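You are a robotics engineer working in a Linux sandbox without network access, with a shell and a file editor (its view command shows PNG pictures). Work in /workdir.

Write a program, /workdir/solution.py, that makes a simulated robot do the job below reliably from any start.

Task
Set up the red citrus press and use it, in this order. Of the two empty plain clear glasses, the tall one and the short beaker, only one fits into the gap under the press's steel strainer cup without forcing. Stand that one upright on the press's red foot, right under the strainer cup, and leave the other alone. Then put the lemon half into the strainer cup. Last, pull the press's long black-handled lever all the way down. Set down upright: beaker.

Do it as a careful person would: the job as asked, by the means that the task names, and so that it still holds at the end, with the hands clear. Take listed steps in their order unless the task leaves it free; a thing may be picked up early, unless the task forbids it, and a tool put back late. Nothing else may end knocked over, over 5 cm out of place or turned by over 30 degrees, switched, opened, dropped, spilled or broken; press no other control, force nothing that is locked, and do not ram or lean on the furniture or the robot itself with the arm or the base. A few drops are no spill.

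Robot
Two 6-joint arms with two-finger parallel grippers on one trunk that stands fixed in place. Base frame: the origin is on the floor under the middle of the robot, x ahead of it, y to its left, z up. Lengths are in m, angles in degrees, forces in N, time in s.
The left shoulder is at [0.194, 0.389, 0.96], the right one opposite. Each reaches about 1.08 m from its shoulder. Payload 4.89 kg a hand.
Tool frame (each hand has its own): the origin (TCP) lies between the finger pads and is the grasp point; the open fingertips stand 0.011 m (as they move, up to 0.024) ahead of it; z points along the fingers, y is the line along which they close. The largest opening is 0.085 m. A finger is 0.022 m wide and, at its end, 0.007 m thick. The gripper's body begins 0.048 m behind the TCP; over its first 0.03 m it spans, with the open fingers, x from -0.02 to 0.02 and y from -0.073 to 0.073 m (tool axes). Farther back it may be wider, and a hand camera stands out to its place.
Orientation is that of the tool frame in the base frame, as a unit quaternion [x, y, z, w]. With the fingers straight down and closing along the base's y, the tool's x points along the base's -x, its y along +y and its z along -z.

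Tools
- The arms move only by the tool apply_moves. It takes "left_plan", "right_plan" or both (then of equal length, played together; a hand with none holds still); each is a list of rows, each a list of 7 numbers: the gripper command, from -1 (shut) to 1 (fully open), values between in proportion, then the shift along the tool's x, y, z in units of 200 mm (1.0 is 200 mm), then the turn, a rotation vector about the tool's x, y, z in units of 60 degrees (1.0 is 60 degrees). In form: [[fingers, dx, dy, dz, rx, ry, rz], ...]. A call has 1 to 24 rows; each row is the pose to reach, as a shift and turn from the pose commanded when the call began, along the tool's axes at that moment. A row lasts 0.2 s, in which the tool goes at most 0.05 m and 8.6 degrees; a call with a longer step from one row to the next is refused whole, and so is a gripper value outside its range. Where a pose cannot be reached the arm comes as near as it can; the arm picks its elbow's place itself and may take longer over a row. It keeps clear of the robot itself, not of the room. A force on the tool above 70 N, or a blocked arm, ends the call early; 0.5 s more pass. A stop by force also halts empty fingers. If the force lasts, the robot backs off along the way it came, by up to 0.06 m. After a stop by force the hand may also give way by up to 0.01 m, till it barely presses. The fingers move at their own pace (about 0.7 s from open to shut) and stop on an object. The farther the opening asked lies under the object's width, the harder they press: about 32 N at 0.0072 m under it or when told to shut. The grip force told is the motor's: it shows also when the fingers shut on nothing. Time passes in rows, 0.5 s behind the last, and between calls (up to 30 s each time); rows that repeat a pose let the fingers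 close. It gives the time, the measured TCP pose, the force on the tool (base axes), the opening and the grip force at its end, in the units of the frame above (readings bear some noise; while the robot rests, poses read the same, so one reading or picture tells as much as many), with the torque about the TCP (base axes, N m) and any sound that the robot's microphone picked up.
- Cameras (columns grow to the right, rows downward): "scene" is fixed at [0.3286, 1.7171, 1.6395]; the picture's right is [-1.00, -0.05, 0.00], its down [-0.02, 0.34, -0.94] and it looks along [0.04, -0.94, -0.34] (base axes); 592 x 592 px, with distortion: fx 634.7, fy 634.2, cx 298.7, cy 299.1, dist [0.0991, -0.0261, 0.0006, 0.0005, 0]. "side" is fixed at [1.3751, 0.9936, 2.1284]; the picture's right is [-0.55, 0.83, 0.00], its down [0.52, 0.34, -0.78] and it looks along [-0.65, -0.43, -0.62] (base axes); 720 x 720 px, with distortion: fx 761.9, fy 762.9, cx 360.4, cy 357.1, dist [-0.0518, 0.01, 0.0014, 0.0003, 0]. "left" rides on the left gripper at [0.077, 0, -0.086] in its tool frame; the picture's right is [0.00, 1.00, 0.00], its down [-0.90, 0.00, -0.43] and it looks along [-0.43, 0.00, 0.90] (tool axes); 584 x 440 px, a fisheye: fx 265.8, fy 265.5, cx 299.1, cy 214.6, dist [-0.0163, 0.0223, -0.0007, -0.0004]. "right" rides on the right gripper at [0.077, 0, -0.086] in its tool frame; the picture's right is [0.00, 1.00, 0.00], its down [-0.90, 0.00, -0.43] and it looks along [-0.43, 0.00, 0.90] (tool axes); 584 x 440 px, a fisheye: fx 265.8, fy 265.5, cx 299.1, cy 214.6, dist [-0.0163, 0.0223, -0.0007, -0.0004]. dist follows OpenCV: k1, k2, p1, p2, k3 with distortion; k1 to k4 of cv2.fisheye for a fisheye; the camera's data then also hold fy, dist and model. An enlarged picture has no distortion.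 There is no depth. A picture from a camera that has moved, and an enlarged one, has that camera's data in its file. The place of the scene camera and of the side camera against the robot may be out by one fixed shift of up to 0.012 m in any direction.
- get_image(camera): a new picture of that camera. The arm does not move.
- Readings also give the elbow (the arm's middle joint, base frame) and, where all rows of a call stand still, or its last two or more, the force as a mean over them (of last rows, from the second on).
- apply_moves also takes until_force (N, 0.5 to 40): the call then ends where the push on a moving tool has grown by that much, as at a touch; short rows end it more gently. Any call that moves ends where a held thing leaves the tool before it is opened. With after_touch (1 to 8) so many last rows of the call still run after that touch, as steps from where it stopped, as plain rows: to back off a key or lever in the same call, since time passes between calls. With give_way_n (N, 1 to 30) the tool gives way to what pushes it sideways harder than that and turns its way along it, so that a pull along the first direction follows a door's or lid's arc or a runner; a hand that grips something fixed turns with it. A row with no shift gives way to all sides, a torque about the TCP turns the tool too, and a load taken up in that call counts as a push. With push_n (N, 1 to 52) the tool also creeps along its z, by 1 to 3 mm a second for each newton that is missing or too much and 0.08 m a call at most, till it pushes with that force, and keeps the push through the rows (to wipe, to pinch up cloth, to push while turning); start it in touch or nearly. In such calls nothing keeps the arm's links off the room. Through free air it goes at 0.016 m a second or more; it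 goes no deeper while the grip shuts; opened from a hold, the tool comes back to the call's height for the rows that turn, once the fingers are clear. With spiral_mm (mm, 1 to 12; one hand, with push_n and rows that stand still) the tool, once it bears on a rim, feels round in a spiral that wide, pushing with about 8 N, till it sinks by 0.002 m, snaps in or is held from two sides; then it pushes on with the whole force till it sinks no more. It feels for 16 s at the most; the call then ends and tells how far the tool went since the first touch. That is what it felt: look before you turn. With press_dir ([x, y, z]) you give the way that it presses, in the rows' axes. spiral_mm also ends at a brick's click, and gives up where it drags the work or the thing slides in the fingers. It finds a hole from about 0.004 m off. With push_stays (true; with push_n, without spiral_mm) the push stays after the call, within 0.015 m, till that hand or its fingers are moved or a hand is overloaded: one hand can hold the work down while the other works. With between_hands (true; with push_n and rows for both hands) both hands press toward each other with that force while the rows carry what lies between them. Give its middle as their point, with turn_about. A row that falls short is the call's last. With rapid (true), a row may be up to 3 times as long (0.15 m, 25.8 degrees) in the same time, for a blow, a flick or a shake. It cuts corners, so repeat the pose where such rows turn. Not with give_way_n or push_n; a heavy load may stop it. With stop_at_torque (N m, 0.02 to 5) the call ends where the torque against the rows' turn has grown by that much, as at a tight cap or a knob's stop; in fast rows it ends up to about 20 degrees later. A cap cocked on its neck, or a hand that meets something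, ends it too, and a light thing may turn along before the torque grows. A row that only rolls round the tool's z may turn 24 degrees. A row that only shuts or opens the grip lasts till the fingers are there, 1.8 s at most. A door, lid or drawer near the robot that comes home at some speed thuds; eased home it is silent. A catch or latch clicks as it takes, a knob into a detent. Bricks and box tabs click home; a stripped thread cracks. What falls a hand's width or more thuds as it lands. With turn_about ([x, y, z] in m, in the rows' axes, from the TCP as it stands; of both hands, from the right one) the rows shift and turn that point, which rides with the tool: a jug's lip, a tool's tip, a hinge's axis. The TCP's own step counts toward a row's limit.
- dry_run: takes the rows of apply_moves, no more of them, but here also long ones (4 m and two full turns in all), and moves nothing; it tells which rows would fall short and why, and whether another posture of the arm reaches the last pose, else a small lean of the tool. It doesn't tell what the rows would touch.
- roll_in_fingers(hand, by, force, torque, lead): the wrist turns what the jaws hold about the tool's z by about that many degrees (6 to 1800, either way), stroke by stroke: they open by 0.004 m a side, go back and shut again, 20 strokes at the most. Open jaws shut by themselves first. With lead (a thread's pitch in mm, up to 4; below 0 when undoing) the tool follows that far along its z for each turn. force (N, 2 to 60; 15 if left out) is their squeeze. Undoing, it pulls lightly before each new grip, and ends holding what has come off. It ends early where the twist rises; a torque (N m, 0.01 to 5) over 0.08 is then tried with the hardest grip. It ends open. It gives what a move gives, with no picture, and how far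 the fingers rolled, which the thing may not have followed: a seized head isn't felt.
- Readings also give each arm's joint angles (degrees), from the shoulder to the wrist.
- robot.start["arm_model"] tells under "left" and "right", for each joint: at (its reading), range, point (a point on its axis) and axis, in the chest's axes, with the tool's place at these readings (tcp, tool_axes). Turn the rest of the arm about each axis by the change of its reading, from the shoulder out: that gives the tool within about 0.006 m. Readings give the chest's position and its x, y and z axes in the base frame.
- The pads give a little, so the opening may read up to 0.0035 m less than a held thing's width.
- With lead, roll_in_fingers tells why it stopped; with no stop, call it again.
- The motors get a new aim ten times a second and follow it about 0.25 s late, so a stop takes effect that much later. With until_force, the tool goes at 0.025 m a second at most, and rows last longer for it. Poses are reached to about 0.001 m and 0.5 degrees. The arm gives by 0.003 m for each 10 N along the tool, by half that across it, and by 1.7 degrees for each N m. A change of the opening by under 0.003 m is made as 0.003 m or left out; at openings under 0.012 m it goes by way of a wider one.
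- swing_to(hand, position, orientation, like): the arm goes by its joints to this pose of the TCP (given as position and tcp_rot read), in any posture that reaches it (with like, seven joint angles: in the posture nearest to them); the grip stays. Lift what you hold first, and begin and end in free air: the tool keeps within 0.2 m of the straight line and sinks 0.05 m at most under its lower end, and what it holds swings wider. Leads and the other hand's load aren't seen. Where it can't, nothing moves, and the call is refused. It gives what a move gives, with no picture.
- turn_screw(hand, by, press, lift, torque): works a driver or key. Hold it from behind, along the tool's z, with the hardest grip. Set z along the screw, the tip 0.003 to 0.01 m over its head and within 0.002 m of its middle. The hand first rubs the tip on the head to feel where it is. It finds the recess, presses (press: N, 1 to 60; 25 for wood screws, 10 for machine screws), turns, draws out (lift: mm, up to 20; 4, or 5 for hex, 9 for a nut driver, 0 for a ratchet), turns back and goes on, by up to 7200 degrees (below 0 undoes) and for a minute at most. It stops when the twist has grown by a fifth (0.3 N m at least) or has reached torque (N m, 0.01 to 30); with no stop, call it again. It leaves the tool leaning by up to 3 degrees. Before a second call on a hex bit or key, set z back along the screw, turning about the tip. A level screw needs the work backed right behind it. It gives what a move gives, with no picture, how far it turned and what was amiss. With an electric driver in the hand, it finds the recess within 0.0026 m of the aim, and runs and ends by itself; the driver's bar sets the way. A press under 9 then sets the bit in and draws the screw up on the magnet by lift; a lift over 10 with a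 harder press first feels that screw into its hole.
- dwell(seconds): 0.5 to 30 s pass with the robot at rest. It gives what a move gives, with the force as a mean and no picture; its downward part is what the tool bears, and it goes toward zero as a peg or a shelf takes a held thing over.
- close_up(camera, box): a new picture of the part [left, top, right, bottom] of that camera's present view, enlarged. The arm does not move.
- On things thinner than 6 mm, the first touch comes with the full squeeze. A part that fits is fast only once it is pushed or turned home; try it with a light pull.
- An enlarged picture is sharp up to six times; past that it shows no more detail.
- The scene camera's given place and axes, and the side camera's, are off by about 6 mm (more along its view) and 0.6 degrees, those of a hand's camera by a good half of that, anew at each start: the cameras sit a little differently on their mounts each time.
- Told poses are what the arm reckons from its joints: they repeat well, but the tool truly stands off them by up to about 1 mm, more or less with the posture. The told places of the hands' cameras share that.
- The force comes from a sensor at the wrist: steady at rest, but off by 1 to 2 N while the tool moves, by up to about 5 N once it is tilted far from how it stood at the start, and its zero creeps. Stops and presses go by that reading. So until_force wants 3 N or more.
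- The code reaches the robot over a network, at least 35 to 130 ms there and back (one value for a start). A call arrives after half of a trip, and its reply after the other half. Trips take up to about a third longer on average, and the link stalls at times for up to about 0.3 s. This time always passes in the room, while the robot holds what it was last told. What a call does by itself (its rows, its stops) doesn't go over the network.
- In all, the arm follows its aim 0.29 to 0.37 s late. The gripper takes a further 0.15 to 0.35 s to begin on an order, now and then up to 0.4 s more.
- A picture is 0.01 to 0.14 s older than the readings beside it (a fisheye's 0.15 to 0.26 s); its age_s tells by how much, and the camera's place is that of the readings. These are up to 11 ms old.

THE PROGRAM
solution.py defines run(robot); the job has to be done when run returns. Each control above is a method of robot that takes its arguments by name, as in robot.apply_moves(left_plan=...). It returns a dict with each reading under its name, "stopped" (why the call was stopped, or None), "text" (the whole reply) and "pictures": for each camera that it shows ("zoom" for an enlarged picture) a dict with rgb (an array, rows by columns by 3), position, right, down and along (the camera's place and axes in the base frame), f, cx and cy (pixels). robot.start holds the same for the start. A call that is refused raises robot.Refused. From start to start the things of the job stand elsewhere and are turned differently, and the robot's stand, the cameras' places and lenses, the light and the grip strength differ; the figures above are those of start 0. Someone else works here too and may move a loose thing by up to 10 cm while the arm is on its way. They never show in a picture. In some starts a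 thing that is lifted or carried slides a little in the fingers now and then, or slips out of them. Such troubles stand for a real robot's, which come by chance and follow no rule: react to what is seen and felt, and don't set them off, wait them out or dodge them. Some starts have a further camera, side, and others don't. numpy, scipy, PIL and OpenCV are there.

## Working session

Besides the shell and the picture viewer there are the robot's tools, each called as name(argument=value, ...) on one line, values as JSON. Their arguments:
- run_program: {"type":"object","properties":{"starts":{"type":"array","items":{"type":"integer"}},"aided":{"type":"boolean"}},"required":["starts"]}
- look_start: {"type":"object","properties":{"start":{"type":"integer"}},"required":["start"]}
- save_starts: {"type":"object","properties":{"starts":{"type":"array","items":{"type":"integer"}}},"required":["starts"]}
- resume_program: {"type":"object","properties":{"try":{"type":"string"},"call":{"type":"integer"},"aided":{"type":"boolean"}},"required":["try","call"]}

Start 0 reads:
clock: 0.0
left_position: [0.2492, 0.6432, 1.5112]
left_tcp_rot: [0.0, 1.0, 0.0, 0.0]
left_force: [0.0, 0.0, 0.0]
left_torque: [0.0, 0.0, 0.0]
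left_opening: 0.0851
left_grip_force: 0.2
left_joint angles: [-77.0, 3.9, 0.0, 15.7, 19.5, 90.0, -77.0]
left_elbow: [0.073, 0.4469, 1.384]
right_position: [0.5127, -0.2819, 1.2291]
right_tcp_rot: [0.0, 1.0, 0.0, -0.001]
right_force: [0.0, 0.0, 0.0]
right_torque: [0.0, 0.0, 0.0]
right_opening: 0.0851
right_grip_force: 0.1
right_joint angles: [0.5, -3.8, 0.0, 80.9, 77.1, 90.0, 0.5]
right_elbow: [0.032, -0.4129, 1.384]
chest position: [0.0, -0.0001, 0.9599]
chest axes: [[1.0, 0.0, 0.0], [0.0, 1.0, 0.0], [0.0, 0.0, 1.0]]
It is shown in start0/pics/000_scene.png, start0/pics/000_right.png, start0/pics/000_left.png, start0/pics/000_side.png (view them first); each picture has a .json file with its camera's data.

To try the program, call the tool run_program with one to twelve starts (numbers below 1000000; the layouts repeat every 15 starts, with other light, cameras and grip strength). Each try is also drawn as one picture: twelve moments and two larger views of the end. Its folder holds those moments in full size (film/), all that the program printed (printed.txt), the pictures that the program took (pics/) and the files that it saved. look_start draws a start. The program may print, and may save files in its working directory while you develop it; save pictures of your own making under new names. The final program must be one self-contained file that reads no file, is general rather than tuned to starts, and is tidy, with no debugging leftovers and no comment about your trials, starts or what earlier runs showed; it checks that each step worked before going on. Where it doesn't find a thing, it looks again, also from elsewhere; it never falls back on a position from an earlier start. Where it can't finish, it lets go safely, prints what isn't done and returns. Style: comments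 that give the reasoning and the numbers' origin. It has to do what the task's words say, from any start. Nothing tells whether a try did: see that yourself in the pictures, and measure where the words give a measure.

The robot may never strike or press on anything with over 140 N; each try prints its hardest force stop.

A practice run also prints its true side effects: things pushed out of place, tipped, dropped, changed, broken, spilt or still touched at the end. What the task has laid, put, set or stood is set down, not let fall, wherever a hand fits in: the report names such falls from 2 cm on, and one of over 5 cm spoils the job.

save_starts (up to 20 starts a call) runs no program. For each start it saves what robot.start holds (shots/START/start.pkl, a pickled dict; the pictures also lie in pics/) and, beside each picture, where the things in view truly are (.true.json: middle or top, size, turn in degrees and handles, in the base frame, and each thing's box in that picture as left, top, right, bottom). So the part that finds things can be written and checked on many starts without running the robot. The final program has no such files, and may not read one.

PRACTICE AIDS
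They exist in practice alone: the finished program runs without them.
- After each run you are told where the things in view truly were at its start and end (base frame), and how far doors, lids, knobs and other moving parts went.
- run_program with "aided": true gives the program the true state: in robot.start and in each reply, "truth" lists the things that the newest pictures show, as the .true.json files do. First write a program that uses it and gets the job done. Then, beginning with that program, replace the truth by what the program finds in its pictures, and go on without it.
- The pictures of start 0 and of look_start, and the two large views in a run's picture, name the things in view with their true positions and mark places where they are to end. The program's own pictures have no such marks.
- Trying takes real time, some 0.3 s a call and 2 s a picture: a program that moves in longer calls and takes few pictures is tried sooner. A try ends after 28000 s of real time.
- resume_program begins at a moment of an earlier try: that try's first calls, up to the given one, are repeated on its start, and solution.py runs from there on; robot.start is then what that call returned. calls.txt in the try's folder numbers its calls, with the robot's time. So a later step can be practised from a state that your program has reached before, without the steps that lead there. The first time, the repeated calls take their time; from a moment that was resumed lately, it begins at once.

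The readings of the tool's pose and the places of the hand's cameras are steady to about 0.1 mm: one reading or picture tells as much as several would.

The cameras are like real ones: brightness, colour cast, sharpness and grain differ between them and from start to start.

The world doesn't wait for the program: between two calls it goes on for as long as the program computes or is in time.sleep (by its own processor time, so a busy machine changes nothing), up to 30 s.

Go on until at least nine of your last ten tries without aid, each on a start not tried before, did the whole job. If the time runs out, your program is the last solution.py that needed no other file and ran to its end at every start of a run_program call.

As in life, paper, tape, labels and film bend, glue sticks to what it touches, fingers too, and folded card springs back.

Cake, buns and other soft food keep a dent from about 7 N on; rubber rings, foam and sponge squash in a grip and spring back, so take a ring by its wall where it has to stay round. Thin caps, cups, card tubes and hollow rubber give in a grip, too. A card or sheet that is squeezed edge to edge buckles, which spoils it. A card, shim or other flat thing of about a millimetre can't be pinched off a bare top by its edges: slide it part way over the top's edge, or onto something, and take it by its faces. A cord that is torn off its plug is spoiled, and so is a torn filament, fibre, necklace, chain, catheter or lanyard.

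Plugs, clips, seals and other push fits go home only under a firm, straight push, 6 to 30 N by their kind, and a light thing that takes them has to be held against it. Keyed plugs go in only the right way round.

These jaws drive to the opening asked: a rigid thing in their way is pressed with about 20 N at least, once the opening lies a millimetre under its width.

```bash
cd /workdir; ls -laR . | head -60; cat start0/pics/*.json; nproc; free -g; python3 -V; python3 -c "import cv2, scipy, numpy; print(cv2.__version__, scipy.__version__, numpy.__version__)"
```

```text
.:
total 16
drwxr-xr-x  4 agent agent 4096 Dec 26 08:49 .
drwxr-xr-x 22 root  root  4096 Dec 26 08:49 ..
drwxr-xr-x  2 agent agent 4096 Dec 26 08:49 pics
drwxr-xr-x  3 agent agent 4096 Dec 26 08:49 start0

./pics:
total 8
drwxr-xr-x 2 agent agent 4096 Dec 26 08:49 .
drwxr-xr-x 4 agent agent 4096 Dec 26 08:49 ..

./start0:
total 12
drwxr-xr-x 3 agent agent 4096 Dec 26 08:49 .
drwxr-xr-x 4 agent agent 4096 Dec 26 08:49 ..
drwxr-xr-x 2 agent agent 4096 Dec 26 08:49 pics

./start0/pics:
total 2036
drwxr-xr-x 2 agent agent   4096 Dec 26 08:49 .
drwxr-xr-x 3 agent agent   4096 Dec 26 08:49 ..
-rw-r--r-- 1 agent agent    270 Jan  1  1970 000_left.json
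-rw-r--r-- 1 agent agent 349750 Jan  1  1970 000_left.png
-rw-r--r-- 1 agent agent    273 Jan  1  1970 000_right.json
-rw-r--r-- 1 agent agent 379767 Jan  1  1970 000_right.png
-rw-r--r-- 1 agent agent    276 Jan  1  1970 000_scene.json
-rw-r--r-- 1 agent agent 553676 Jan  1  1970 000_scene.png
-rw-r--r-- 1 agent agent    274 Jan  1  1970 000_side.json
-rw-r--r-- 1 agent agent 767275 Jan  1  1970 000_side.png
{"position": [0.1727, 0.643, 1.598], "right": [-0.0015, 1.0, -0.0003], "down": [0.902, 0.0015, 0.4316], "along": [0.4316, 0.0004, -0.902], "f": 265.8, "cx": 299.1, "cy": 214.6, "fy": 265.5, "dist": [-0.0163, 0.0223, -0.0007, -0.0004], "model": "fisheye", "age_s": 0.184}{"position": [0.4361, -0.2822, 1.3158], "right": [-0.0015, 1.0, 0.0009], "down": [0.9025, 0.001, 0.4308], "along": [0.4308, 0.0015, -0.9025], "f": 265.8, "cx": 299.1, "cy": 214.6, "fy": 265.5, "dist": [-0.0163, 0.0223, -0.0007, -0.0004], "model": "fisheye", "age_s": 0.241}{"position": [0.3286, 1.7171, 1.6395], "right": [-0.999, -0.0454, 0.0], "down": [-0.0154, 0.3385, -0.9408], "along": [0.0427, -0.9399, -0.3388], "f": 634.7, "cx": 298.7, "cy": 299.1, "fy": 634.2, "dist": [0.0991, -0.0261, 0.0006, 0.0005, 0], "model": "radial", "age_s": 0.113}{"position": [1.3751, 0.9936, 2.1284], "right": [-0.5511, 0.8344, 0.0], "down": [0.5172, 0.3416, -0.7848], "along": [-0.6548, -0.4325, -0.6198], "f": 761.9, "cx": 360.4, "cy": 357.1, "fy": 762.9, "dist": [-0.0518, 0.01, 0.0014, 0.0003, 0], "model": "radial", "age_s": 0.086}2
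               total        used        free      shared  buff/cache   available
Mem:               3           0           3           0           0           3
Swap:              0           0           0
Python 3.13.15
4.12.0 1.16.1 2.3.5
```

View /workdir/start0/pics/000_scene.png

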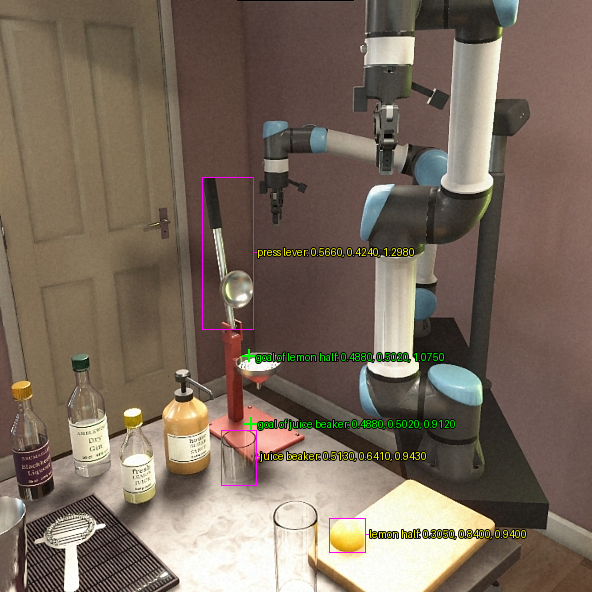

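View /workdir/start0/pics/000_side.png

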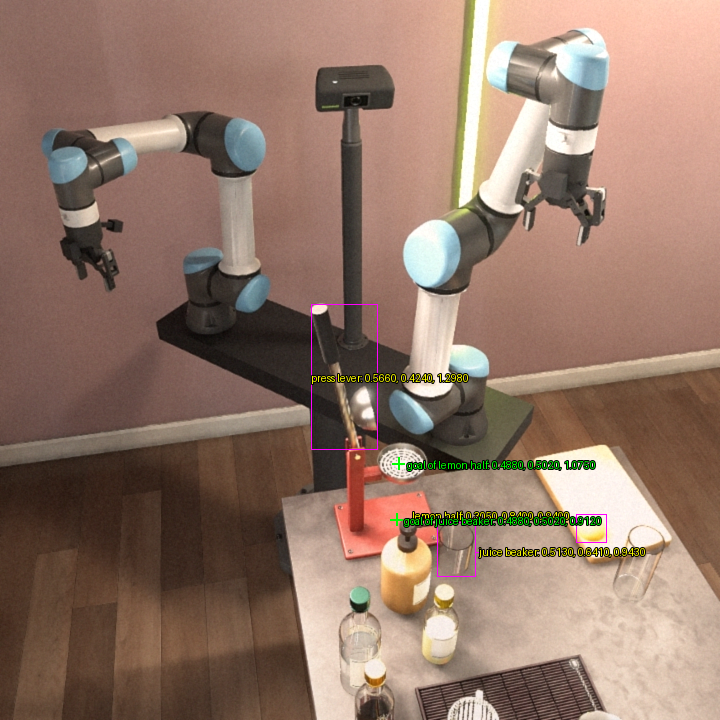

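View /workdir/start0/pics/000_right.png

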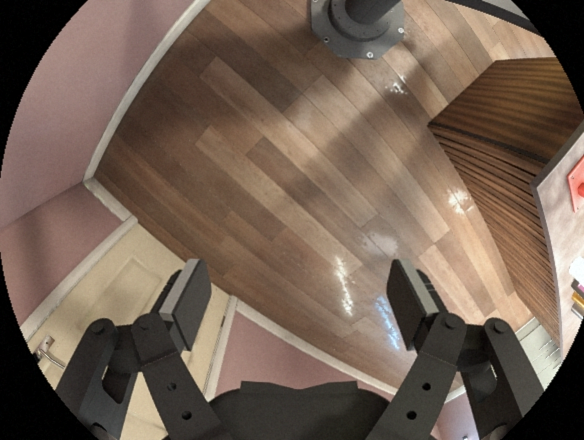

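View /workdir/start0/pics/000_left.png

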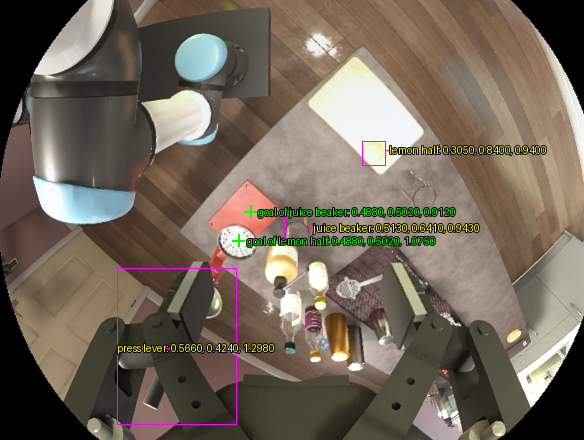

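save_starts(starts=[0,1,2,3,4,5,6,7,8,9,10,11,12,13,14])

```text
shots/0: start.pkl, pics/000_scene.true.json, pics/000_right.true.json, pics/000_left.true.json, pics/000_side.true.json
shots/1: start.pkl, pics/000_scene.true.json, pics/000_right.true.json, pics/000_left.true.json, pics/000_side.true.json
shots/2: start.pkl, pics/000_scene.true.json, pics/000_right.true.json, pics/000_left.true.json, pics/000_side.true.json
shots/3: start.pkl, pics/000_scene.true.json, pics/000_right.true.json, pics/000_left.true.json, pics/000_side.true.json
shots/4: start.pkl, pics/000_scene.true.json, pics/000_right.true.json, pics/000_left.true.json, pics/000_side.true.json
shots/5: start.pkl, pics/000_scene.true.json, pics/000_right.true.json, pics/000_left.true.json, pics/000_side.true.json
shots/6: start.pkl, pics/000_scene.true.json, pics/000_right.true.json, pics/000_left.true.json, pics/000_side.true.json
shots/7: start.pkl, pics/000_scene.true.json, pics/000_right.true.json, pics/000_left.true.json, pics/000_side.true.json
shots/8: start.pkl, pics/000_scene.true.json, pics/000_right.true.json, pics/000_left.true.json, pics/000_side.true.json
shots/9: start.pkl, pics/000_scene.true.json, pics/000_right.true.json, pics/000_left.true.json, pics/000_side.true.json
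shots/10: start.pkl, pics/000_scene.true.json, pics/000_right.true.json, pics/000_left.true.json, pics/000_side.true.json
shots/11: start.pkl, pics/000_scene.true.json, pics/000_right.true.json, pics/000_left.true.json, pics/000_side.true.json
shots/12: start.pkl, pics/000_scene.true.json, pics/000_right.true.json, pics/000_left.true.json, pics/000_side.true.json
shots/13: start.pkl, pics/000_scene.true.json, pics/000_right.true.json, pics/000_left.true.json, pics/000_side.true.json
shots/14: start.pkl, pics/000_scene.true.json, pics/000_right.true.json, pics/000_left.true.json, pics/000_side.true.json
```

```bash
cd /workdir; ls -R shots/0 shots/1; cat shots/0/pics/000_scene.true.json; echo; cat shots/0/pics/000_left.true.json; echo; python3 -c "
import pickle
d=pickle.load(open('shots/0/start.pkl','rb'))
for k,v in d.items():
    if k=='pictures':
        for c,p in v.items(): print(c,{a:(b.shape if a=='rgb' else b) for a,b in p.items()})
    else: print(k,':',v)
"
```

```text
shots/0:
pics
start.pkl

shots/0/pics:
000_left.json
000_left.png
000_left.true.json
000_right.json
000_right.png
000_right.true.json
000_scene.json
000_scene.png
000_scene.true.json
000_side.json
000_side.png
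000_side.true.json

shots/1:
pics
start.pkl

shots/1/pics:
000_left.json
000_left.png
000_left.true.json
000_right.json
000_right.png
000_right.true.json
000_scene.json
000_scene.png
000_scene.true.json
000_side.json
000_side.png
000_side.true.json
{"time_s": 0.0, "things": [{"name": "juice beaker", "centre": [0.513, 0.641, 0.943], "size": [0.068, 0.066, 0.085], "yaw": 67.0, "tilt": 0, "foot_top_z": [0.9, 0.985], "box": [221, 430, 256, 485]}, {"name": "foot of the press", "top": [0.488, 0.502, 0.912], "size": [0.09, 0.09], "yaw": 45.0}, {"name": "lemon half", "centre": [0.305, 0.84, 0.94], "size": [0.058, 0.058, 0.036], "yaw": 22.0, "tilt": 0, "foot_top_z": [0.922, 0.958], "box": [329, 518, 365, 552]}, {"name": "press's strainer", "top": [0.488, 0.502, 1.075], "size": [0.072, 0.072], "yaw": 45.0}, {"name": "press lever", "centre": [0.566, 0.424, 1.298], "handles": [[0.586, 0.404, 1.411]], "moves": "turns", "axis": [0.71, 0.71, 0.0], "pivot": [0.552, 0.438, 1.135], "now": 100.0, "shut_open": [100.0, 0.0], "box": [202, 177, 253, 329]}]}
{"time_s": 0.0, "things": [{"name": "juice beaker", "centre": [0.513, 0.641, 0.943], "size": [0.068, 0.066, 0.085], "yaw": 67.0, "tilt": 0, "foot_top_z": [0.9, 0.985], "box": [284, 209, 309, 244]}, {"name": "foot of the press", "top": [0.488, 0.502, 0.912], "size": [0.09, 0.09], "yaw": 45.0}, {"name": "lemon half", "centre": [0.305, 0.84, 0.94], "size": [0.058, 0.058, 0.036], "yaw": 22.0, "tilt": 0, "foot_top_z": [0.922, 0.958], "box": [362, 141, 385, 165]}, {"name": "press's strainer", "top": [0.488, 0.502, 1.075], "size": [0.072, 0.072], "yaw": 45.0}, {"name": "press lever", "centre": [0.566, 0.424, 1.298], "handles": [[0.586, 0.404, 1.411]], "moves": "turns", "axis": [0.71, 0.71, 0.0], "pivot": [0.552, 0.438, 1.135], "now": 100.0, "shut_open":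 [100.0, 0.0], "box": [117, 268, 236, 424]}]}
stopped : None
text : clock: 0.0
left_position: [0.2492, 0.6432, 1.5112]
left_tcp_rot: [0.0, 1.0, 0.0, 0.0]
left_force: [0.0, 0.0, 0.0]
left_torque: [0.0, 0.0, 0.0]
left_opening: 0.0851
left_grip_force: 0.2
left_joint angles: [-77.0, 3.9, 0.0, 15.7, 19.5, 90.0, -77.0]
left_elbow: [0.073, 0.4469, 1.384]
right_position: [0.5127, -0.2819, 1.2291]
right_tcp_rot: [0.0, 1.0, 0.0, -0.001]
right_force: [0.0, 0.0, 0.0]
right_torque: [0.0, 0.0, 0.0]
right_opening: 0.0851
right_grip_force: 0.1
right_joint angles: [0.5, -3.8, 0.0, 80.9, 77.1, 90.0, 0.5]
right_elbow: [0.032, -0.4129, 1.384]
chest position: [0.0, -0.0001, 0.9599]
chest axes: [[1.0, 0.0, 0.0], [0.0, 1.0, 0.0], [0.0, 0.0, 1.0]]
clock : 0.0
left_position : [0.2492, 0.6432, 1.5112]
left_tcp_rot : [0.0, 1.0, 0.0, 0.0]
left_force : [0.0, 0.0, 0.0]
left_torque : [0.0, 0.0, 0.0]
left_opening : 0.0851
left_grip_force : 0.2
left_joint angles : [-77.0, 3.9, 0.0, 15.7, 19.5, 90.0, -77.0]
left_elbow : [0.073, 0.4469, 1.384]
right_position : [0.5127, -0.2819, 1.2291]
right_tcp_rot : [0.0, 1.0, 0.0, -0.001]
right_force : [0.0, 0.0, 0.0]
right_torque : [0.0, 0.0, 0.0]
right_opening : 0.0851
right_grip_force : 0.1
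right_joint angles : [0.5, -3.8, 0.0, 80.9, 77.1, 90.0, 0.5]
right_elbow : [0.032, -0.4129, 1.384]
chest position : [0.0, -0.0001, 0.9599]
chest axes : [[1.0, 0.0, 0.0], [0.0, 1.0, 0.0], [0.0, 0.0, 1.0]]
scene {'position': array([0.3286, 1.7171, 1.6395]), 'right': array([-0.999 , -0.0454,  0.    ]), 'down': array([-0.0154,  0.3385, -0.9408]), 'along': array([ 0.0427, -0.9399, -0.3388]), 'f': 634.7, 'cx': 298.7, 'cy': 299.1, 'fy': 634.2, 'dist': array([ 0.0991, -0.0261,  0.0006,  0.0005,  0.    ]), 'model': 'radial', 'age_s': 0.113, 'rgb': (592, 592, 3)}
right {'position': array([ 0.4361, -0.2822,  1.3158]), 'right': array([-1.5e-03,  1.0e+00,  9.0e-04]), 'down': array([0.9025, 0.001 , 0.4308]), 'along': array([ 0.4308,  0.0015, -0.9025]), 'f': 265.8, 'cx': 299.1, 'cy': 214.6, 'fy': 265.5, 'dist': array([-0.0163,  0.0223, -0.0007, -0.0004]), 'model': 'fisheye', 'age_s': 0.241, 'rgb': (440, 584, 3)}
left {'position': array([0.1727, 0.643 , 1.598 ]), 'right': array([-1.5e-03,  1.0e+00, -3.0e-04]), 'down': array([0.902 , 0.0015, 0.4316]), 'along': array([ 4.316e-01,  4.000e-04, -9.020e-01]), 'f': 265.8, 'cx': 299.1, 'cy': 214.6, 'fy': 265.5, 'dist': array([-0.0163,  0.0223, -0.0007, -0.0004]), 'model': 'fisheye', 'age_s': 0.184, 'rgb': (440, 584, 3)}
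side {'position': array([1.3751, 0.9936, 2.1284]), 'right': array([-0.5511,  0.8344,  0.    ]), 'down': array([ 0.5172,  0.3416, -0.7848]), 'along': array([-0.6548, -0.4325, -0.6198]), 'f': 761.9, 'cx': 360.4, 'cy': 357.1, 'fy': 762.9, 'dist': array([-0.0518,  0.01  ,  0.0014,  0.0003,  0.    ]), 'model': 'radial', 'age_s': 0.086, 'rgb': (720, 720, 3)}
arm_model : {'left': {'at': [-76.98, 3.91, 0.0, 15.67, 19.54, 89.99, -76.98], 'range': [[-170.0, 170.0], [-95.0, 112.0], [0.0, 0.0], [2.0, 164.0], [-66.0, 273.0], [-170.0, 170.0], [-175.0, 175.0]], 'point': [[0.06, 0.42, 0.0], [0.1945, 0.3889, 0.0], [0.1945, 0.3889, 0.0], [0.0734, 0.4467, 0.424], [0.103, 0.5747, 0.7933], [0.2267, 0.5461, 0.7933], [0.2492, 0.6434, 0.6932]], 'axis': [[0.0, 0.0, -1.0], [-0.9743, 0.2253, 0.0], [0.0, 0.0, 0.0], [-0.9743, 0.2253, 0.0], [0.9743, -0.2253, 0.0], [0.2253, 0.9743, -0.0008], [0.0001, 0.0009, 1.0]], 'slides': [False, False, False, False, False, False, False], 'tcp': [0.2492, 0.6433, 0.5512], 'tool_axes': [[-1.0, 0.0001, 0.0001], [0.0001, 1.0, -0.0009], [-0.0001, -0.0009, -1.0]]}, 'right': {'at': [0.51, -3.77, 0.0, 80.92, 77.1, 90.0, 0.5], 'range': [[-170.0, 170.0], [-95.0, 112.0], [0.0, 0.0], [2.0, 164.0], [-66.0, 273.0], [-170.0, 170.0], [-175.0, 175.0]], 'point': [[0.06, -0.42, 0.0], [0.0588, -0.282, 0.0], [0.0588, -0.282, 0.0], [0.032, -0.4133, 0.4241], [0.4141, -0.4098, 0.5113], [0.413, -0.2828, 0.5113], [0.5129, -0.282, 0.4112]], 'axis': [[0.0, 0.0, 1.0], [-0.0089, 1.0, 0.0], [0.0, 0.0, 0.0], [-0.0089, 1.0, 0.0], [0.0089, -1.0, 0.0], [-1.0, -0.0089, 0.001], [-0.001, 0.0, -1.0]], 'slides': [False, False, False, False, False, False, False], 'tcp': [0.5128, -0.282, 0.2691], 'tool_axes': [[-1.0, -0.0001, 0.001], [-0.0001, 1.0, 0.0], [-0.001, 0.0, -1.0]]}}
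```

```bash
cd /workdir; cat > summ.py <<'E'
import pickle, json, glob, sys
import numpy as np
for s in (map(int,sys.argv[1:]) if len(sys.argv)>1 else range(15)):
    d=pickle.load(open(f'shots/{s}/start.pkl','rb'))
    th={}
    for f in glob.glob(f'shots/{s}/pics/*.true.json'):
        for t in json.load(open(f))['things']: th[t['name']]=t
    print('==',s,list(d['pictures']),'L',d['left_position'],d['left_joint angles'],'R',d['right_position'],d['right_joint angles'],'chest',d['chest position'])
    print('   scene',d['pictures']['scene']['position'],d['pictures']['scene']['along'],d['pictures']['scene']['f'],d['pictures']['scene']['rgb'].shape, 'hand', d['pictures']['left']['f'],d['pictures']['left']['rgb'].shape,d['pictures']['left'].get('model'))
    for n,t in th.items():
        print('  ',n,{k:v for k,v in t.items() if k not in('name','box','moves')})
E
python3 summ.py
```

```text
== 0 ['scene', 'right', 'left', 'side'] L [0.2492, 0.6432, 1.5112] [-77.0, 3.9, 0.0, 15.7, 19.5, 90.0, -77.0] R [0.5127, -0.2819, 1.2291] [0.5, -3.8, 0.0, 80.9, 77.1, 90.0, 0.5] chest [0.0, -0.0001, 0.9599]
   scene [0.3286 1.7171 1.6395] [ 0.0427 -0.9399 -0.3388] 634.7 (592, 592, 3) hand 265.8 (440, 584, 3) fisheye
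   juice beaker {'centre': [0.513, 0.641, 0.943], 'size': [0.068, 0.066, 0.085], 'yaw': 67.0, 'tilt': 0, 'foot_top_z': [0.9, 0.985]}
   foot of the press {'top': [0.488, 0.502, 0.912], 'size': [0.09, 0.09], 'yaw': 45.0}
   lemon half {'centre': [0.305, 0.84, 0.94], 'size': [0.058, 0.058, 0.036], 'yaw': 22.0, 'tilt': 0, 'foot_top_z': [0.922, 0.958]}
   press's strainer {'top': [0.488, 0.502, 1.075], 'size': [0.072, 0.072], 'yaw': 45.0}
   press lever {'centre': [0.566, 0.424, 1.298], 'handles': [[0.586, 0.404, 1.411]], 'axis': [0.71, 0.71, 0.0], 'pivot': [0.552, 0.438, 1.135], 'now': 100.0, 'shut_open': [100.0, 0.0]}
== 1 ['scene', 'right', 'left', 'side'] L [0.5125, 0.282, 1.2303] [0.5, -3.8, 0.0, 80.9, 77.1, 90.0, 0.5] R [0.5123, -0.2817, 1.2301] [0.6, -3.9, 0.0, 80.9, 77.1, 90.0, 0.5] chest [-0.0001, 0.0002, 0.9599]
   scene [1.0854 0.8714 1.6389] [-0.4337 -0.7701 -0.4678] 428.4 (592, 592, 3) hand 265.8 (440, 584, 3) fisheye
   juice beaker {'centre': [0.662, 0.078, 0.943], 'size': [0.068, 0.066, 0.085], 'yaw': 159.0, 'tilt': 0, 'foot_top_z': [0.9, 0.985]}
   foot of the press {'top': [0.7, -0.09, 0.912], 'size': [0.09, 0.09], 'yaw': 0.0}
   lemon half {'centre': [0.893, 0.403, 0.94], 'size': [0.058, 0.058, 0.036], 'yaw': 91.0, 'tilt': 0, 'foot_top_z': [0.922, 0.958]}
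   press's strainer {'top': [0.7, -0.09, 1.075], 'size': [0.072, 0.072], 'yaw': 0.0}
   press lever {'centre': [0.7, -0.201, 1.298], 'handles': [[0.7, -0.229, 1.411]], 'axis': [1.0, 0.0, 0.0], 'pivot': [0.7, -0.18, 1.135], 'now': 100.0, 'shut_open': [100.0, 0.0]}
   syrup pump {'centre': [0.865, -0.101, 1.094], 'handles': [[0.865, -0.12, 1.105]], 'axis': [0.0, 0.0, -1.0], 'now': -0.0, 'shut_open': [0.0, 0.013]}
== 2 ['scene', 'right', 'left', 'side'] L [0.512, 0.2817, 1.2301] [0.5, -3.9, 0.0, 81.0, 77.1, 90.0, 0.6] R [0.5127, -0.2819, 1.2295] [0.5, -3.8, 0.0, 80.9, 77.1, 90.0, 0.5] chest [-0.0, -0.0002, 0.9601]
   scene [1.4086 0.5327 1.5928] [-0.807  -0.4516 -0.3805] 489.5 (592, 592, 3) hand 265.8 (440, 584, 3) fisheye
   juice beaker {'centre': [0.829, 0.139, 0.943], 'size': [0.068, 0.066, 0.085], 'yaw': 98.0, 'tilt': 0, 'foot_top_z': [0.9, 0.985]}
   foot of the press {'top': [0.65, 0.01, 0.912], 'size': [0.09, 0.09], 'yaw': 0.0}
   lemon half {'centre': [0.75, 0.398, 0.94], 'size': [0.058, 0.058, 0.036], 'yaw': -31.0, 'tilt': 0, 'foot_top_z': [0.922, 0.958]}
   press's strainer {'top': [0.65, 0.01, 1.075], 'size': [0.072, 0.072], 'yaw': 0.0}
   press lever {'centre': [0.65, -0.101, 1.298], 'handles': [[0.65, -0.129, 1.411]], 'axis': [1.0, 0.0, 0.0], 'pivot': [0.65, -0.08, 1.135], 'now': 100.0, 'shut_open': [100.0, 0.0]}
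   wooden board {'centre': [0.75, 0.398, 0.911], 'size': [0.28, 0.18, 0.022], 'yaw': 3.0, 'tilt': 0, 'foot_top_z': [0.9, 0.922]}
   syrup pump {'centre': [0.815, -0.001, 1.094], 'handles': [[0.815, -0.02, 1.105]], 'axis': [0.0, 0.0, -1.0], 'now': -0.0, 'shut_open': [0.0, 0.013]}
== 3 ['scene', 'right', 'left', 'side'] L [0.5124, 0.282, 1.2291] [0.5, -3.9, 0.0, 81.0, 77.1, 90.0, 0.5] R [0.5126, -0.2818, 1.2297] [0.5, -3.8, 0.0, 80.9, 77.1, 90.0, 0.5] chest [-0.0002, -0.0001, 0.9601]
   scene [1.2671 0.8605 1.4741] [-0.6251 -0.7114 -0.3211] 458.6 (592, 592, 3) hand 265.8 (440, 584, 3) fisheye
   juice beaker {'centre': [0.748, 0.181, 0.943], 'size': [0.068, 0.066, 0.085], 'yaw': -13.0, 'tilt': 0, 'foot_top_z': [0.9, 0.985]}
   foot of the press {'top': [0.65, 0.01, 0.912], 'size': [0.09, 0.09], 'yaw': 0.0}
   lemon half {'centre': [0.88, 0.448, 0.94], 'size': [0.058, 0.058, 0.036], 'yaw': 108.0, 'tilt': 0, 'foot_top_z': [0.922, 0.958]}
   press's strainer {'top': [0.65, 0.01, 1.075], 'size': [0.072, 0.072], 'yaw': 0.0}
   press lever {'centre': [0.65, -0.101, 1.298], 'handles': [[0.65, -0.129, 1.411]], 'axis': [1.0, 0.0, 0.0], 'pivot': [0.65, -0.08, 1.135], 'now': 100.0, 'shut_open': [100.0, 0.0]}
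   syrup pump {'centre': [0.815, -0.001, 1.094], 'handles': [[0.815, -0.02, 1.105]], 'axis': [0.0, 0.0, -1.0], 'now': -0.0, 'shut_open': [0.0, 0.013]}
== 4 ['scene', 'right', 'left', 'side'] L [0.5129, 0.2823, 1.2298] [0.5, -3.8, 0.0, 80.9, 77.1, 90.0, 0.5] R [0.5125, -0.2818, 1.2295] [0.5, -3.8, 0.0, 80.9, 77.0, 89.9, 0.5] chest [0.0002, -0.0001, 0.9599]
   scene [ 1.4273 -0.4139  1.5788] [-0.8304  0.4773 -0.2875] 560.0 (592, 592, 3) hand 265.8 (440, 584, 3) fisheye
   juice beaker {'centre': [0.853, 0.213, 0.943], 'size': [0.068, 0.066, 0.085], 'yaw': -144.0, 'tilt': 0, 'foot_top_z': [0.9, 0.985]}
   foot of the press {'top': [0.7, 0.01, 0.912], 'size': [0.09, 0.09], 'yaw': 0.0}
   lemon half {'centre': [0.821, 0.374, 0.94], 'size': [0.058, 0.058, 0.036], 'yaw': 14.0, 'tilt': 0, 'foot_top_z': [0.922, 0.958]}
   press's strainer {'top': [0.7, 0.01, 1.075], 'size': [0.072, 0.072], 'yaw': 0.0}
   press lever {'centre': [0.7, -0.101, 1.298], 'handles': [[0.7, -0.129, 1.411]], 'axis': [1.0, 0.0, 0.0], 'pivot': [0.7, -0.08, 1.135], 'now': 100.0, 'shut_open': [100.0, 0.0]}
== 5 ['scene', 'right', 'left', 'side'] L [0.5131, 0.2821, 1.2293] [0.5, -3.8, 0.0, 80.9, 77.1, 90.0, 0.5] R [0.5125, -0.2817, 1.2296] [0.5, -3.9, 0.0, 80.9, 77.1, 90.0, 0.5] chest [-0.0001, 0.0001, 0.9601]
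   scene [1.0906 0.8051 1.6312] [-0.4845 -0.7543 -0.443 ] 451.6 (592, 592, 3) hand 265.8 (440, 584, 3) fisheye
   juice beaker {'centre': [0.852, 0.072, 0.943], 'size': [0.068, 0.066, 0.085], 'yaw': 65.0, 'tilt': 0, 'foot_top_z': [0.9, 0.985]}
   foot of the press {'top': [0.7, -0.04, 0.912], 'size': [0.09, 0.09], 'yaw': 0.0}
   lemon half {'centre': [0.786, 0.334, 0.94], 'size': [0.058, 0.058, 0.036], 'yaw': -60.0, 'tilt': 0, 'foot_top_z': [0.922, 0.958]}
   press's strainer {'top': [0.7, -0.04, 1.075], 'size': [0.072, 0.072], 'yaw': 0.0}
   press lever {'centre': [0.7, -0.151, 1.298], 'handles': [[0.7, -0.179, 1.411]], 'axis': [1.0, 0.0, 0.0], 'pivot': [0.7, -0.13, 1.135], 'now': 100.0, 'shut_open': [100.0, 0.0]}
   syrup pump {'centre': [0.865, -0.051, 1.094], 'handles': [[0.865, -0.07, 1.105]], 'axis': [0.0, 0.0, -1.0], 'now': -0.0, 'shut_open': [0.0, 0.013]}
== 6 ['scene', 'right', 'left', 'side'] L [0.5126, 0.2819, 1.2293] [0.5, -3.8, 0.0, 80.9, 77.1, 90.0, 0.5] R [0.5124, -0.2819, 1.2292] [0.5, -3.8, 0.0, 81.0, 77.1, 90.0, 0.5] chest [-0.0002, -0.0, 0.9599]
   scene [1.5156 0.0219 1.4989] [-0.9679 -0.0428 -0.2477] 531.4 (592, 592, 3) hand 265.8 (440, 584, 3) fisheye
   juice beaker {'centre': [0.751, 0.088, 0.943], 'size': [0.068, 0.066, 0.085], 'yaw': 46.0, 'tilt': 0, 'foot_top_z': [0.9, 0.985]}
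   foot of the press {'top': [0.65, -0.04, 0.912], 'size': [0.09, 0.09], 'yaw': 0.0}
   lemon half {'centre': [0.815, 0.242, 0.94], 'size': [0.058, 0.058, 0.036], 'yaw': 67.0, 'tilt': 0, 'foot_top_z': [0.922, 0.958]}
   press's strainer {'top': [0.65, -0.04, 1.075], 'size': [0.072, 0.072], 'yaw': 0.0}
   press lever {'centre': [0.65, -0.151, 1.298], 'handles': [[0.65, -0.179, 1.411]], 'axis': [1.0, 0.0, 0.0], 'pivot': [0.65, -0.13, 1.135], 'now': 100.0, 'shut_open': [100.0, 0.0]}
   wooden board {'centre': [0.75, 0.284, 0.911], 'size': [0.28, 0.18, 0.022], 'yaw': 3.0, 'tilt': 0, 'foot_top_z': [0.9, 0.922]}
   syrup pump {'centre': [0.815, -0.051, 1.094], 'handles': [[0.815, -0.07, 1.105]], 'axis': [0.0, 0.0, -1.0], 'now': -0.0, 'shut_open': [0.0, 0.013]}
== 7 ['scene', 'right', 'left', 'side'] L [0.266, 0.2825, 1.5118] [1.0, -3.1, 0.0, 22.7, 19.6, 90.0, 1.0] R [0.5128, -0.2821, 1.2292] [0.5, -3.8, 0.0, 80.9, 77.1, 90.0, 0.5] chest [0.0, 0.0002, 0.96]
   scene [0.4218 1.3596 1.471 ] [-0.0581 -0.9479 -0.3133] 450.5 (592, 592, 3) hand 265.8 (440, 584, 3) fisheye
   juice beaker {'centre': [0.363, 0.561, 0.943], 'size': [0.068, 0.066, 0.085], 'yaw': 179.0, 'tilt': 0, 'foot_top_z': [0.9, 0.985]}
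   foot of the press {'top': [0.523, 0.396, 0.912], 'size': [0.09, 0.09], 'yaw': 45.0}
   lemon half {'centre': [0.286, 0.803, 0.94], 'size': [0.058, 0.058, 0.036], 'yaw': 57.0, 'tilt': 0, 'foot_top_z': [0.922, 0.958]}
   press's strainer {'top': [0.523, 0.396, 1.075], 'size': [0.072, 0.072], 'yaw': 45.0}
   press lever {'centre': [0.601, 0.318, 1.298], 'handles': [[0.621, 0.298, 1.411]], 'axis': [0.71, 0.71, 0.0], 'pivot': [0.587, 0.332, 1.135], 'now': 100.0, 'shut_open': [100.0, 0.0]}
== 8 ['scene', 'right', 'left', 'side'] L [0.5133, 0.2823, 1.2297] [0.4, -3.8, 0.0, 80.9, 77.2, 90.0, 0.5] R [0.5128, -0.2825, 1.2302] [0.5, -3.9, 0.0, 80.9, 77.2, 90.1, 0.5] chest [0.0, 0.0, 0.96]
   scene [1.2712 0.6992 1.5397] [-0.669  -0.643  -0.3728] 450.5 (592, 592, 3) hand 265.8 (440, 584, 3) fisheye
   juice beaker {'centre': [0.777, 0.04, 0.943], 'size': [0.068, 0.066, 0.085], 'yaw': 10.0, 'tilt': 0, 'foot_top_z': [0.9, 0.985]}
   foot of the press {'top': [0.65, -0.09, 0.912], 'size': [0.09, 0.09], 'yaw': 0.0}
   lemon half {'centre': [0.82, 0.355, 0.94], 'size': [0.058, 0.058, 0.036], 'yaw': 73.0, 'tilt': 0, 'foot_top_z': [0.922, 0.958]}
   press's strainer {'top': [0.65, -0.09, 1.075], 'size': [0.072, 0.072], 'yaw': 0.0}
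   press lever {'centre': [0.65, -0.201, 1.298], 'handles': [[0.65, -0.229, 1.411]], 'axis': [1.0, 0.0, 0.0], 'pivot': [0.65, -0.18, 1.135], 'now': 100.0, 'shut_open': [100.0, 0.0]}
   syrup pump {'centre': [0.815, -0.101, 1.094], 'handles': [[0.815, -0.12, 1.105]], 'axis': [0.0, 0.0, -1.0], 'now': -0.0, 'shut_open': [0.0, 0.013]}
   wooden board {'centre': [0.75, 0.389, 0.911], 'size': [0.28, 0.18, 0.022], 'yaw': 3.0, 'tilt': 0, 'foot_top_z': [0.9, 0.922]}
   sugar syrup bottle {'centre': [0.815, -0.12, 0.981], 'size': [0.09, 0.09, 0.162], 'yaw': 180.0, 'tilt': 0, 'foot_top_z': [0.9, 1.062]}
== 9 ['scene', 'right', 'left', 'side'] L [0.5129, 0.2821, 1.2295] [0.5, -3.8, 0.0, 80.9, 77.1, 90.0, 0.5] R [0.5124, -0.2812, 1.2297] [0.6, -3.9, 0.0, 80.9, 77.1, 89.9, 0.7] chest [0.0001, 0.0001, 0.96]
   scene [1.5882 1.0229 1.5981] [-0.657  -0.6884 -0.3074] 655.4 (592, 592, 3) hand 265.8 (440, 584, 3) fisheye
   juice beaker {'centre': [0.809, 0.105, 0.943], 'size': [0.068, 0.066, 0.085], 'yaw': -110.0, 'tilt': 0, 'foot_top_z': [0.9, 0.985]}
   foot of the press {'top': [0.7, -0.09, 0.912], 'size': [0.09, 0.09], 'yaw': 0.0}
   lemon half {'centre': [1.031, 0.326, 0.94], 'size': [0.058, 0.058, 0.036], 'yaw': -18.0, 'tilt': 0, 'foot_top_z': [0.922, 0.958]}
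   press's strainer {'top': [0.7, -0.09, 1.075], 'size': [0.072, 0.072], 'yaw': 0.0}
   press lever {'centre': [0.7, -0.201, 1.298], 'handles': [[0.7, -0.229, 1.411]], 'axis': [1.0, 0.0, 0.0], 'pivot': [0.7, -0.18, 1.135], 'now': 100.0, 'shut_open': [100.0, 0.0]}
   syrup pump {'centre': [0.865, -0.101, 1.094], 'handles': [[0.865, -0.12, 1.105]], 'axis': [0.0, 0.0, -1.0], 'now': -0.0, 'shut_open': [0.0, 0.013]}
== 10 ['scene', 'right', 'left', 'side'] L [0.5123, 0.2818, 1.2298] [0.5, -3.8, 0.0, 80.9, 77.0, 90.0, 0.5] R [0.5125, -0.2819, 1.2293] [0.5, -3.8, 0.0, 81.0, 77.1, 90.0, 0.5] chest [0.0001, 0.0001, 0.96]
   scene [1.4507 1.0282 1.6687] [-0.6145 -0.7095 -0.3451] 667.5 (592, 592, 3) hand 265.8 (440, 584, 3) fisheye
   juice beaker {'centre': [0.842, 0.185, 0.943], 'size': [0.068, 0.066, 0.085], 'yaw': -130.0, 'tilt': 0, 'foot_top_z': [0.9, 0.985]}
   foot of the press {'top': [0.7, -0.04, 0.912], 'size': [0.09, 0.09], 'yaw': 0.0}
   lemon half {'centre': [0.793, 0.375, 0.94], 'size': [0.058, 0.058, 0.036], 'yaw': 145.0, 'tilt': 0, 'foot_top_z': [0.922, 0.958]}
   press's strainer {'top': [0.7, -0.04, 1.075], 'size': [0.072, 0.072], 'yaw': 0.0}
   press lever {'centre': [0.7, -0.151, 1.298], 'handles': [[0.7, -0.179, 1.411]], 'axis': [1.0, 0.0, 0.0], 'pivot': [0.7, -0.13, 1.135], 'now': 100.0, 'shut_open': [100.0, 0.0]}
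   syrup pump {'centre': [0.865, -0.051, 1.094], 'handles': [[0.865, -0.07, 1.105]], 'axis': [0.0, 0.0, -1.0], 'now': -0.0, 'shut_open': [0.0, 0.013]}
== 11 ['scene', 'right', 'left', 'side'] L [0.5127, 0.2826, 1.2297] [0.3, -4.0, 0.0, 81.1, 77.3, 89.7, 0.5] R [0.513, -0.2825, 1.2299] [0.4, -3.8, 0.0, 80.9, 77.1, 90.0, 0.5] chest [-0.0002, 0.0002, 0.9601]
   scene [1.154  0.8001 1.6304] [-0.5337 -0.7158 -0.4503] 441.8 (592, 592, 3) hand 265.8 (440, 584, 3) fisheye
   juice beaker {'centre': [0.866, 0.16, 0.943], 'size': [0.068, 0.066, 0.085], 'yaw': -160.0, 'tilt': 0, 'foot_top_z': [0.9, 0.985]}
   foot of the press {'top': [0.65, -0.04, 0.912], 'size': [0.09, 0.09], 'yaw': 0.0}
   lemon half {'centre': [0.835, 0.367, 0.94], 'size': [0.058, 0.058, 0.036], 'yaw': 166.0, 'tilt': 0, 'foot_top_z': [0.922, 0.958]}
   press's strainer {'top': [0.65, -0.04, 1.075], 'size': [0.072, 0.072], 'yaw': 0.0}
   press lever {'centre': [0.65, -0.151, 1.298], 'handles': [[0.65, -0.179, 1.411]], 'axis': [1.0, 0.0, 0.0], 'pivot': [0.65, -0.13, 1.135], 'now': 100.0, 'shut_open': [100.0, 0.0]}
   wooden board {'centre': [0.75, 0.343, 0.911], 'size': [0.28, 0.18, 0.022], 'yaw': 3.0, 'tilt': 0, 'foot_top_z': [0.9, 0.922]}
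   syrup pump {'centre': [0.815, -0.051, 1.094], 'handles': [[0.815, -0.07, 1.105]], 'axis': [0.0, 0.0, -1.0], 'now': -0.0, 'shut_open': [0.0, 0.013]}
== 12 ['scene', 'right', 'left', 'side'] L [0.5127, 0.2817, 1.2293] [0.5, -3.8, 0.0, 80.9, 77.1, 90.0, 0.5] R [0.5127, -0.2826, 1.2289] [0.4, -3.8, 0.0, 81.0, 77.1, 90.0, 0.5] chest [-0.0002, 0.0, 0.96]
   scene [1.491  0.1429 1.5757] [-0.9368 -0.149  -0.3166] 549.3 (592, 592, 3) hand 265.8 (440, 584, 3) fisheye
   juice beaker {'centre': [0.699, 0.211, 0.943], 'size': [0.068, 0.066, 0.085], 'yaw': 93.0, 'tilt': 0, 'foot_top_z': [0.9, 0.985]}
   foot of the press {'top': [0.7, -0.04, 0.912], 'size': [0.09, 0.09], 'yaw': 0.0}
   lemon half {'centre': [0.752, 0.332, 0.94], 'size': [0.058, 0.058, 0.036], 'yaw': 164.0, 'tilt': 0, 'foot_top_z': [0.922, 0.958]}
   press's strainer {'top': [0.7, -0.04, 1.075], 'size': [0.072, 0.072], 'yaw': 0.0}
   press lever {'centre': [0.7, -0.151, 1.298], 'handles': [[0.7, -0.179, 1.411]], 'axis': [1.0, 0.0, 0.0], 'pivot': [0.7, -0.13, 1.135], 'now': 100.0, 'shut_open': [100.0, 0.0]}
   wooden board {'centre': [0.688, 0.385, 0.911], 'size': [0.28, 0.18, 0.022], 'yaw': 3.0, 'tilt': 0, 'foot_top_z': [0.9, 0.922]}
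   syrup pump {'centre': [0.865, -0.051, 1.094], 'handles': [[0.865, -0.07, 1.105]], 'axis': [0.0, 0.0, -1.0], 'now': -0.0, 'shut_open': [0.0, 0.013]}
== 13 ['scene', 'right', 'left', 'side'] L [0.5129, 0.282, 1.2296] [0.5, -3.8, 0.0, 80.9, 77.1, 90.0, 0.5] R [0.5125, -0.2819, 1.2295] [0.5, -3.8, 0.0, 80.9, 77.1, 90.0, 0.5] chest [-0.0001, 0.0001, 0.9599]
   scene [1.3613 0.496  1.5837] [-0.7738 -0.499  -0.3902] 462.9 (592, 592, 3) hand 265.8 (440, 584, 3) fisheye
   juice beaker {'centre': [0.684, 0.145, 0.943], 'size': [0.068, 0.066, 0.085], 'yaw': -104.0, 'tilt': 0, 'foot_top_z': [0.9, 0.985]}
   foot of the press {'top': [0.7, -0.04, 0.912], 'size': [0.09, 0.09], 'yaw': 0.0}
   lemon half {'centre': [0.764, 0.32, 0.94], 'size': [0.058, 0.058, 0.036], 'yaw': 42.0, 'tilt': 0, 'foot_top_z': [0.922, 0.958]}
   press's strainer {'top': [0.7, -0.04, 1.075], 'size': [0.072, 0.072], 'yaw': 0.0}
   press lever {'centre': [0.7, -0.151, 1.298], 'handles': [[0.7, -0.179, 1.411]], 'axis': [1.0, 0.0, 0.0], 'pivot': [0.7, -0.13, 1.135], 'now': 100.0, 'shut_open': [100.0, 0.0]}
   wooden board {'centre': [0.8, 0.329, 0.911], 'size': [0.28, 0.18, 0.022], 'yaw': 3.0, 'tilt': 0, 'foot_top_z': [0.9, 0.922]}
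   syrup pump {'centre': [0.865, -0.051, 1.094], 'handles': [[0.865, -0.07, 1.105]], 'axis': [0.0, 0.0, -1.0], 'now': -0.0, 'shut_open': [0.0, 0.013]}
== 14 ['scene', 'right', 'left', 'side'] L [0.5128, 0.282, 1.2297] [0.5, -3.8, 0.0, 80.9, 77.1, 90.0, 0.5] R [0.5122, -0.2819, 1.2292] [0.5, -3.8, 0.0, 81.0, 77.1, 90.0, 0.5] chest [0.0001, 0.0, 0.96]
   scene [1.5686 0.3227 1.4139] [-0.9191 -0.3443 -0.1915] 536.2 (592, 592, 3) hand 265.8 (440, 584, 3) fisheye
   juice beaker {'centre': [0.926, 0.075, 0.943], 'size': [0.068, 0.066, 0.085], 'yaw': 139.0, 'tilt': 0, 'foot_top_z': [0.9, 0.985]}
   foot of the press {'top': [0.7, -0.09, 0.912], 'size': [0.09, 0.09], 'yaw': 0.0}
   lemon half {'centre': [0.784, 0.232, 0.94], 'size': [0.058, 0.058, 0.036], 'yaw': -53.0, 'tilt': 0, 'foot_top_z': [0.922, 0.958]}
   press's strainer {'top': [0.7, -0.09, 1.075], 'size': [0.072, 0.072], 'yaw': 0.0}
   press lever {'centre': [0.7, -0.201, 1.298], 'handles': [[0.7, -0.229, 1.411]], 'axis': [1.0, 0.0, 0.0], 'pivot': [0.7, -0.18, 1.135], 'now': 100.0, 'shut_open': [100.0, 0.0]}
   syrup pump {'centre': [0.865, -0.101, 1.094], 'handles': [[0.865, -0.12, 1.105]], 'axis': [0.0, 0.0, -1.0], 'now': -0.0, 'shut_open': [0.0, 0.013]}
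   wooden board {'centre': [0.8, 0.249, 0.911], 'size': [0.28, 0.18, 0.022], 'yaw': 3.0, 'tilt': 0, 'foot_top_z': [0.9, 0.922]}
```

```bash
cd /workdir; mkdir -p v; cat > mont.py <<'E'
import sys, cv2, numpy as np
def mont(files,out,cols,w=None):
    ims=[cv2.imread(f) if isinstance(f,str) else f for f in files]
    ims=[i if i is not None else np.zeros((10,10,3),np.uint8) for i in ims]
    if w: ims=[cv2.resize(i,(w,int(i.shape[0]*w/i.shape[1])),interpolation=cv2.INTER_AREA) for i in ims]
    H=max(i.shape[0] for i in ims);W=max(i.shape[1] for i in ims)
    rows=(len(ims)+cols-1)//cols
    M=np.zeros((H*rows,W*cols,3),np.uint8)
    for k,i in enumerate(ims):
        M[k//cols*H:k//cols*H+i.shape[0],k%cols*W:k%cols*W+i.shape[1]]=i
    cv2.imwrite(out,M)
if __name__=='__main__':
    mont(sys.argv[4:],sys.argv[1],int(sys.argv[2]),int(sys.argv[3]) or None)
E
python3 mont.py v/a.jpg 3 0 shots/{1,2,3,4,5,6}/pics/000_scene.png;  python3 mont.py v/b.jpg 3 0 shots/{7,8,9,10,11,12}/pics/000_scene.png
```

```text
(no output)
```

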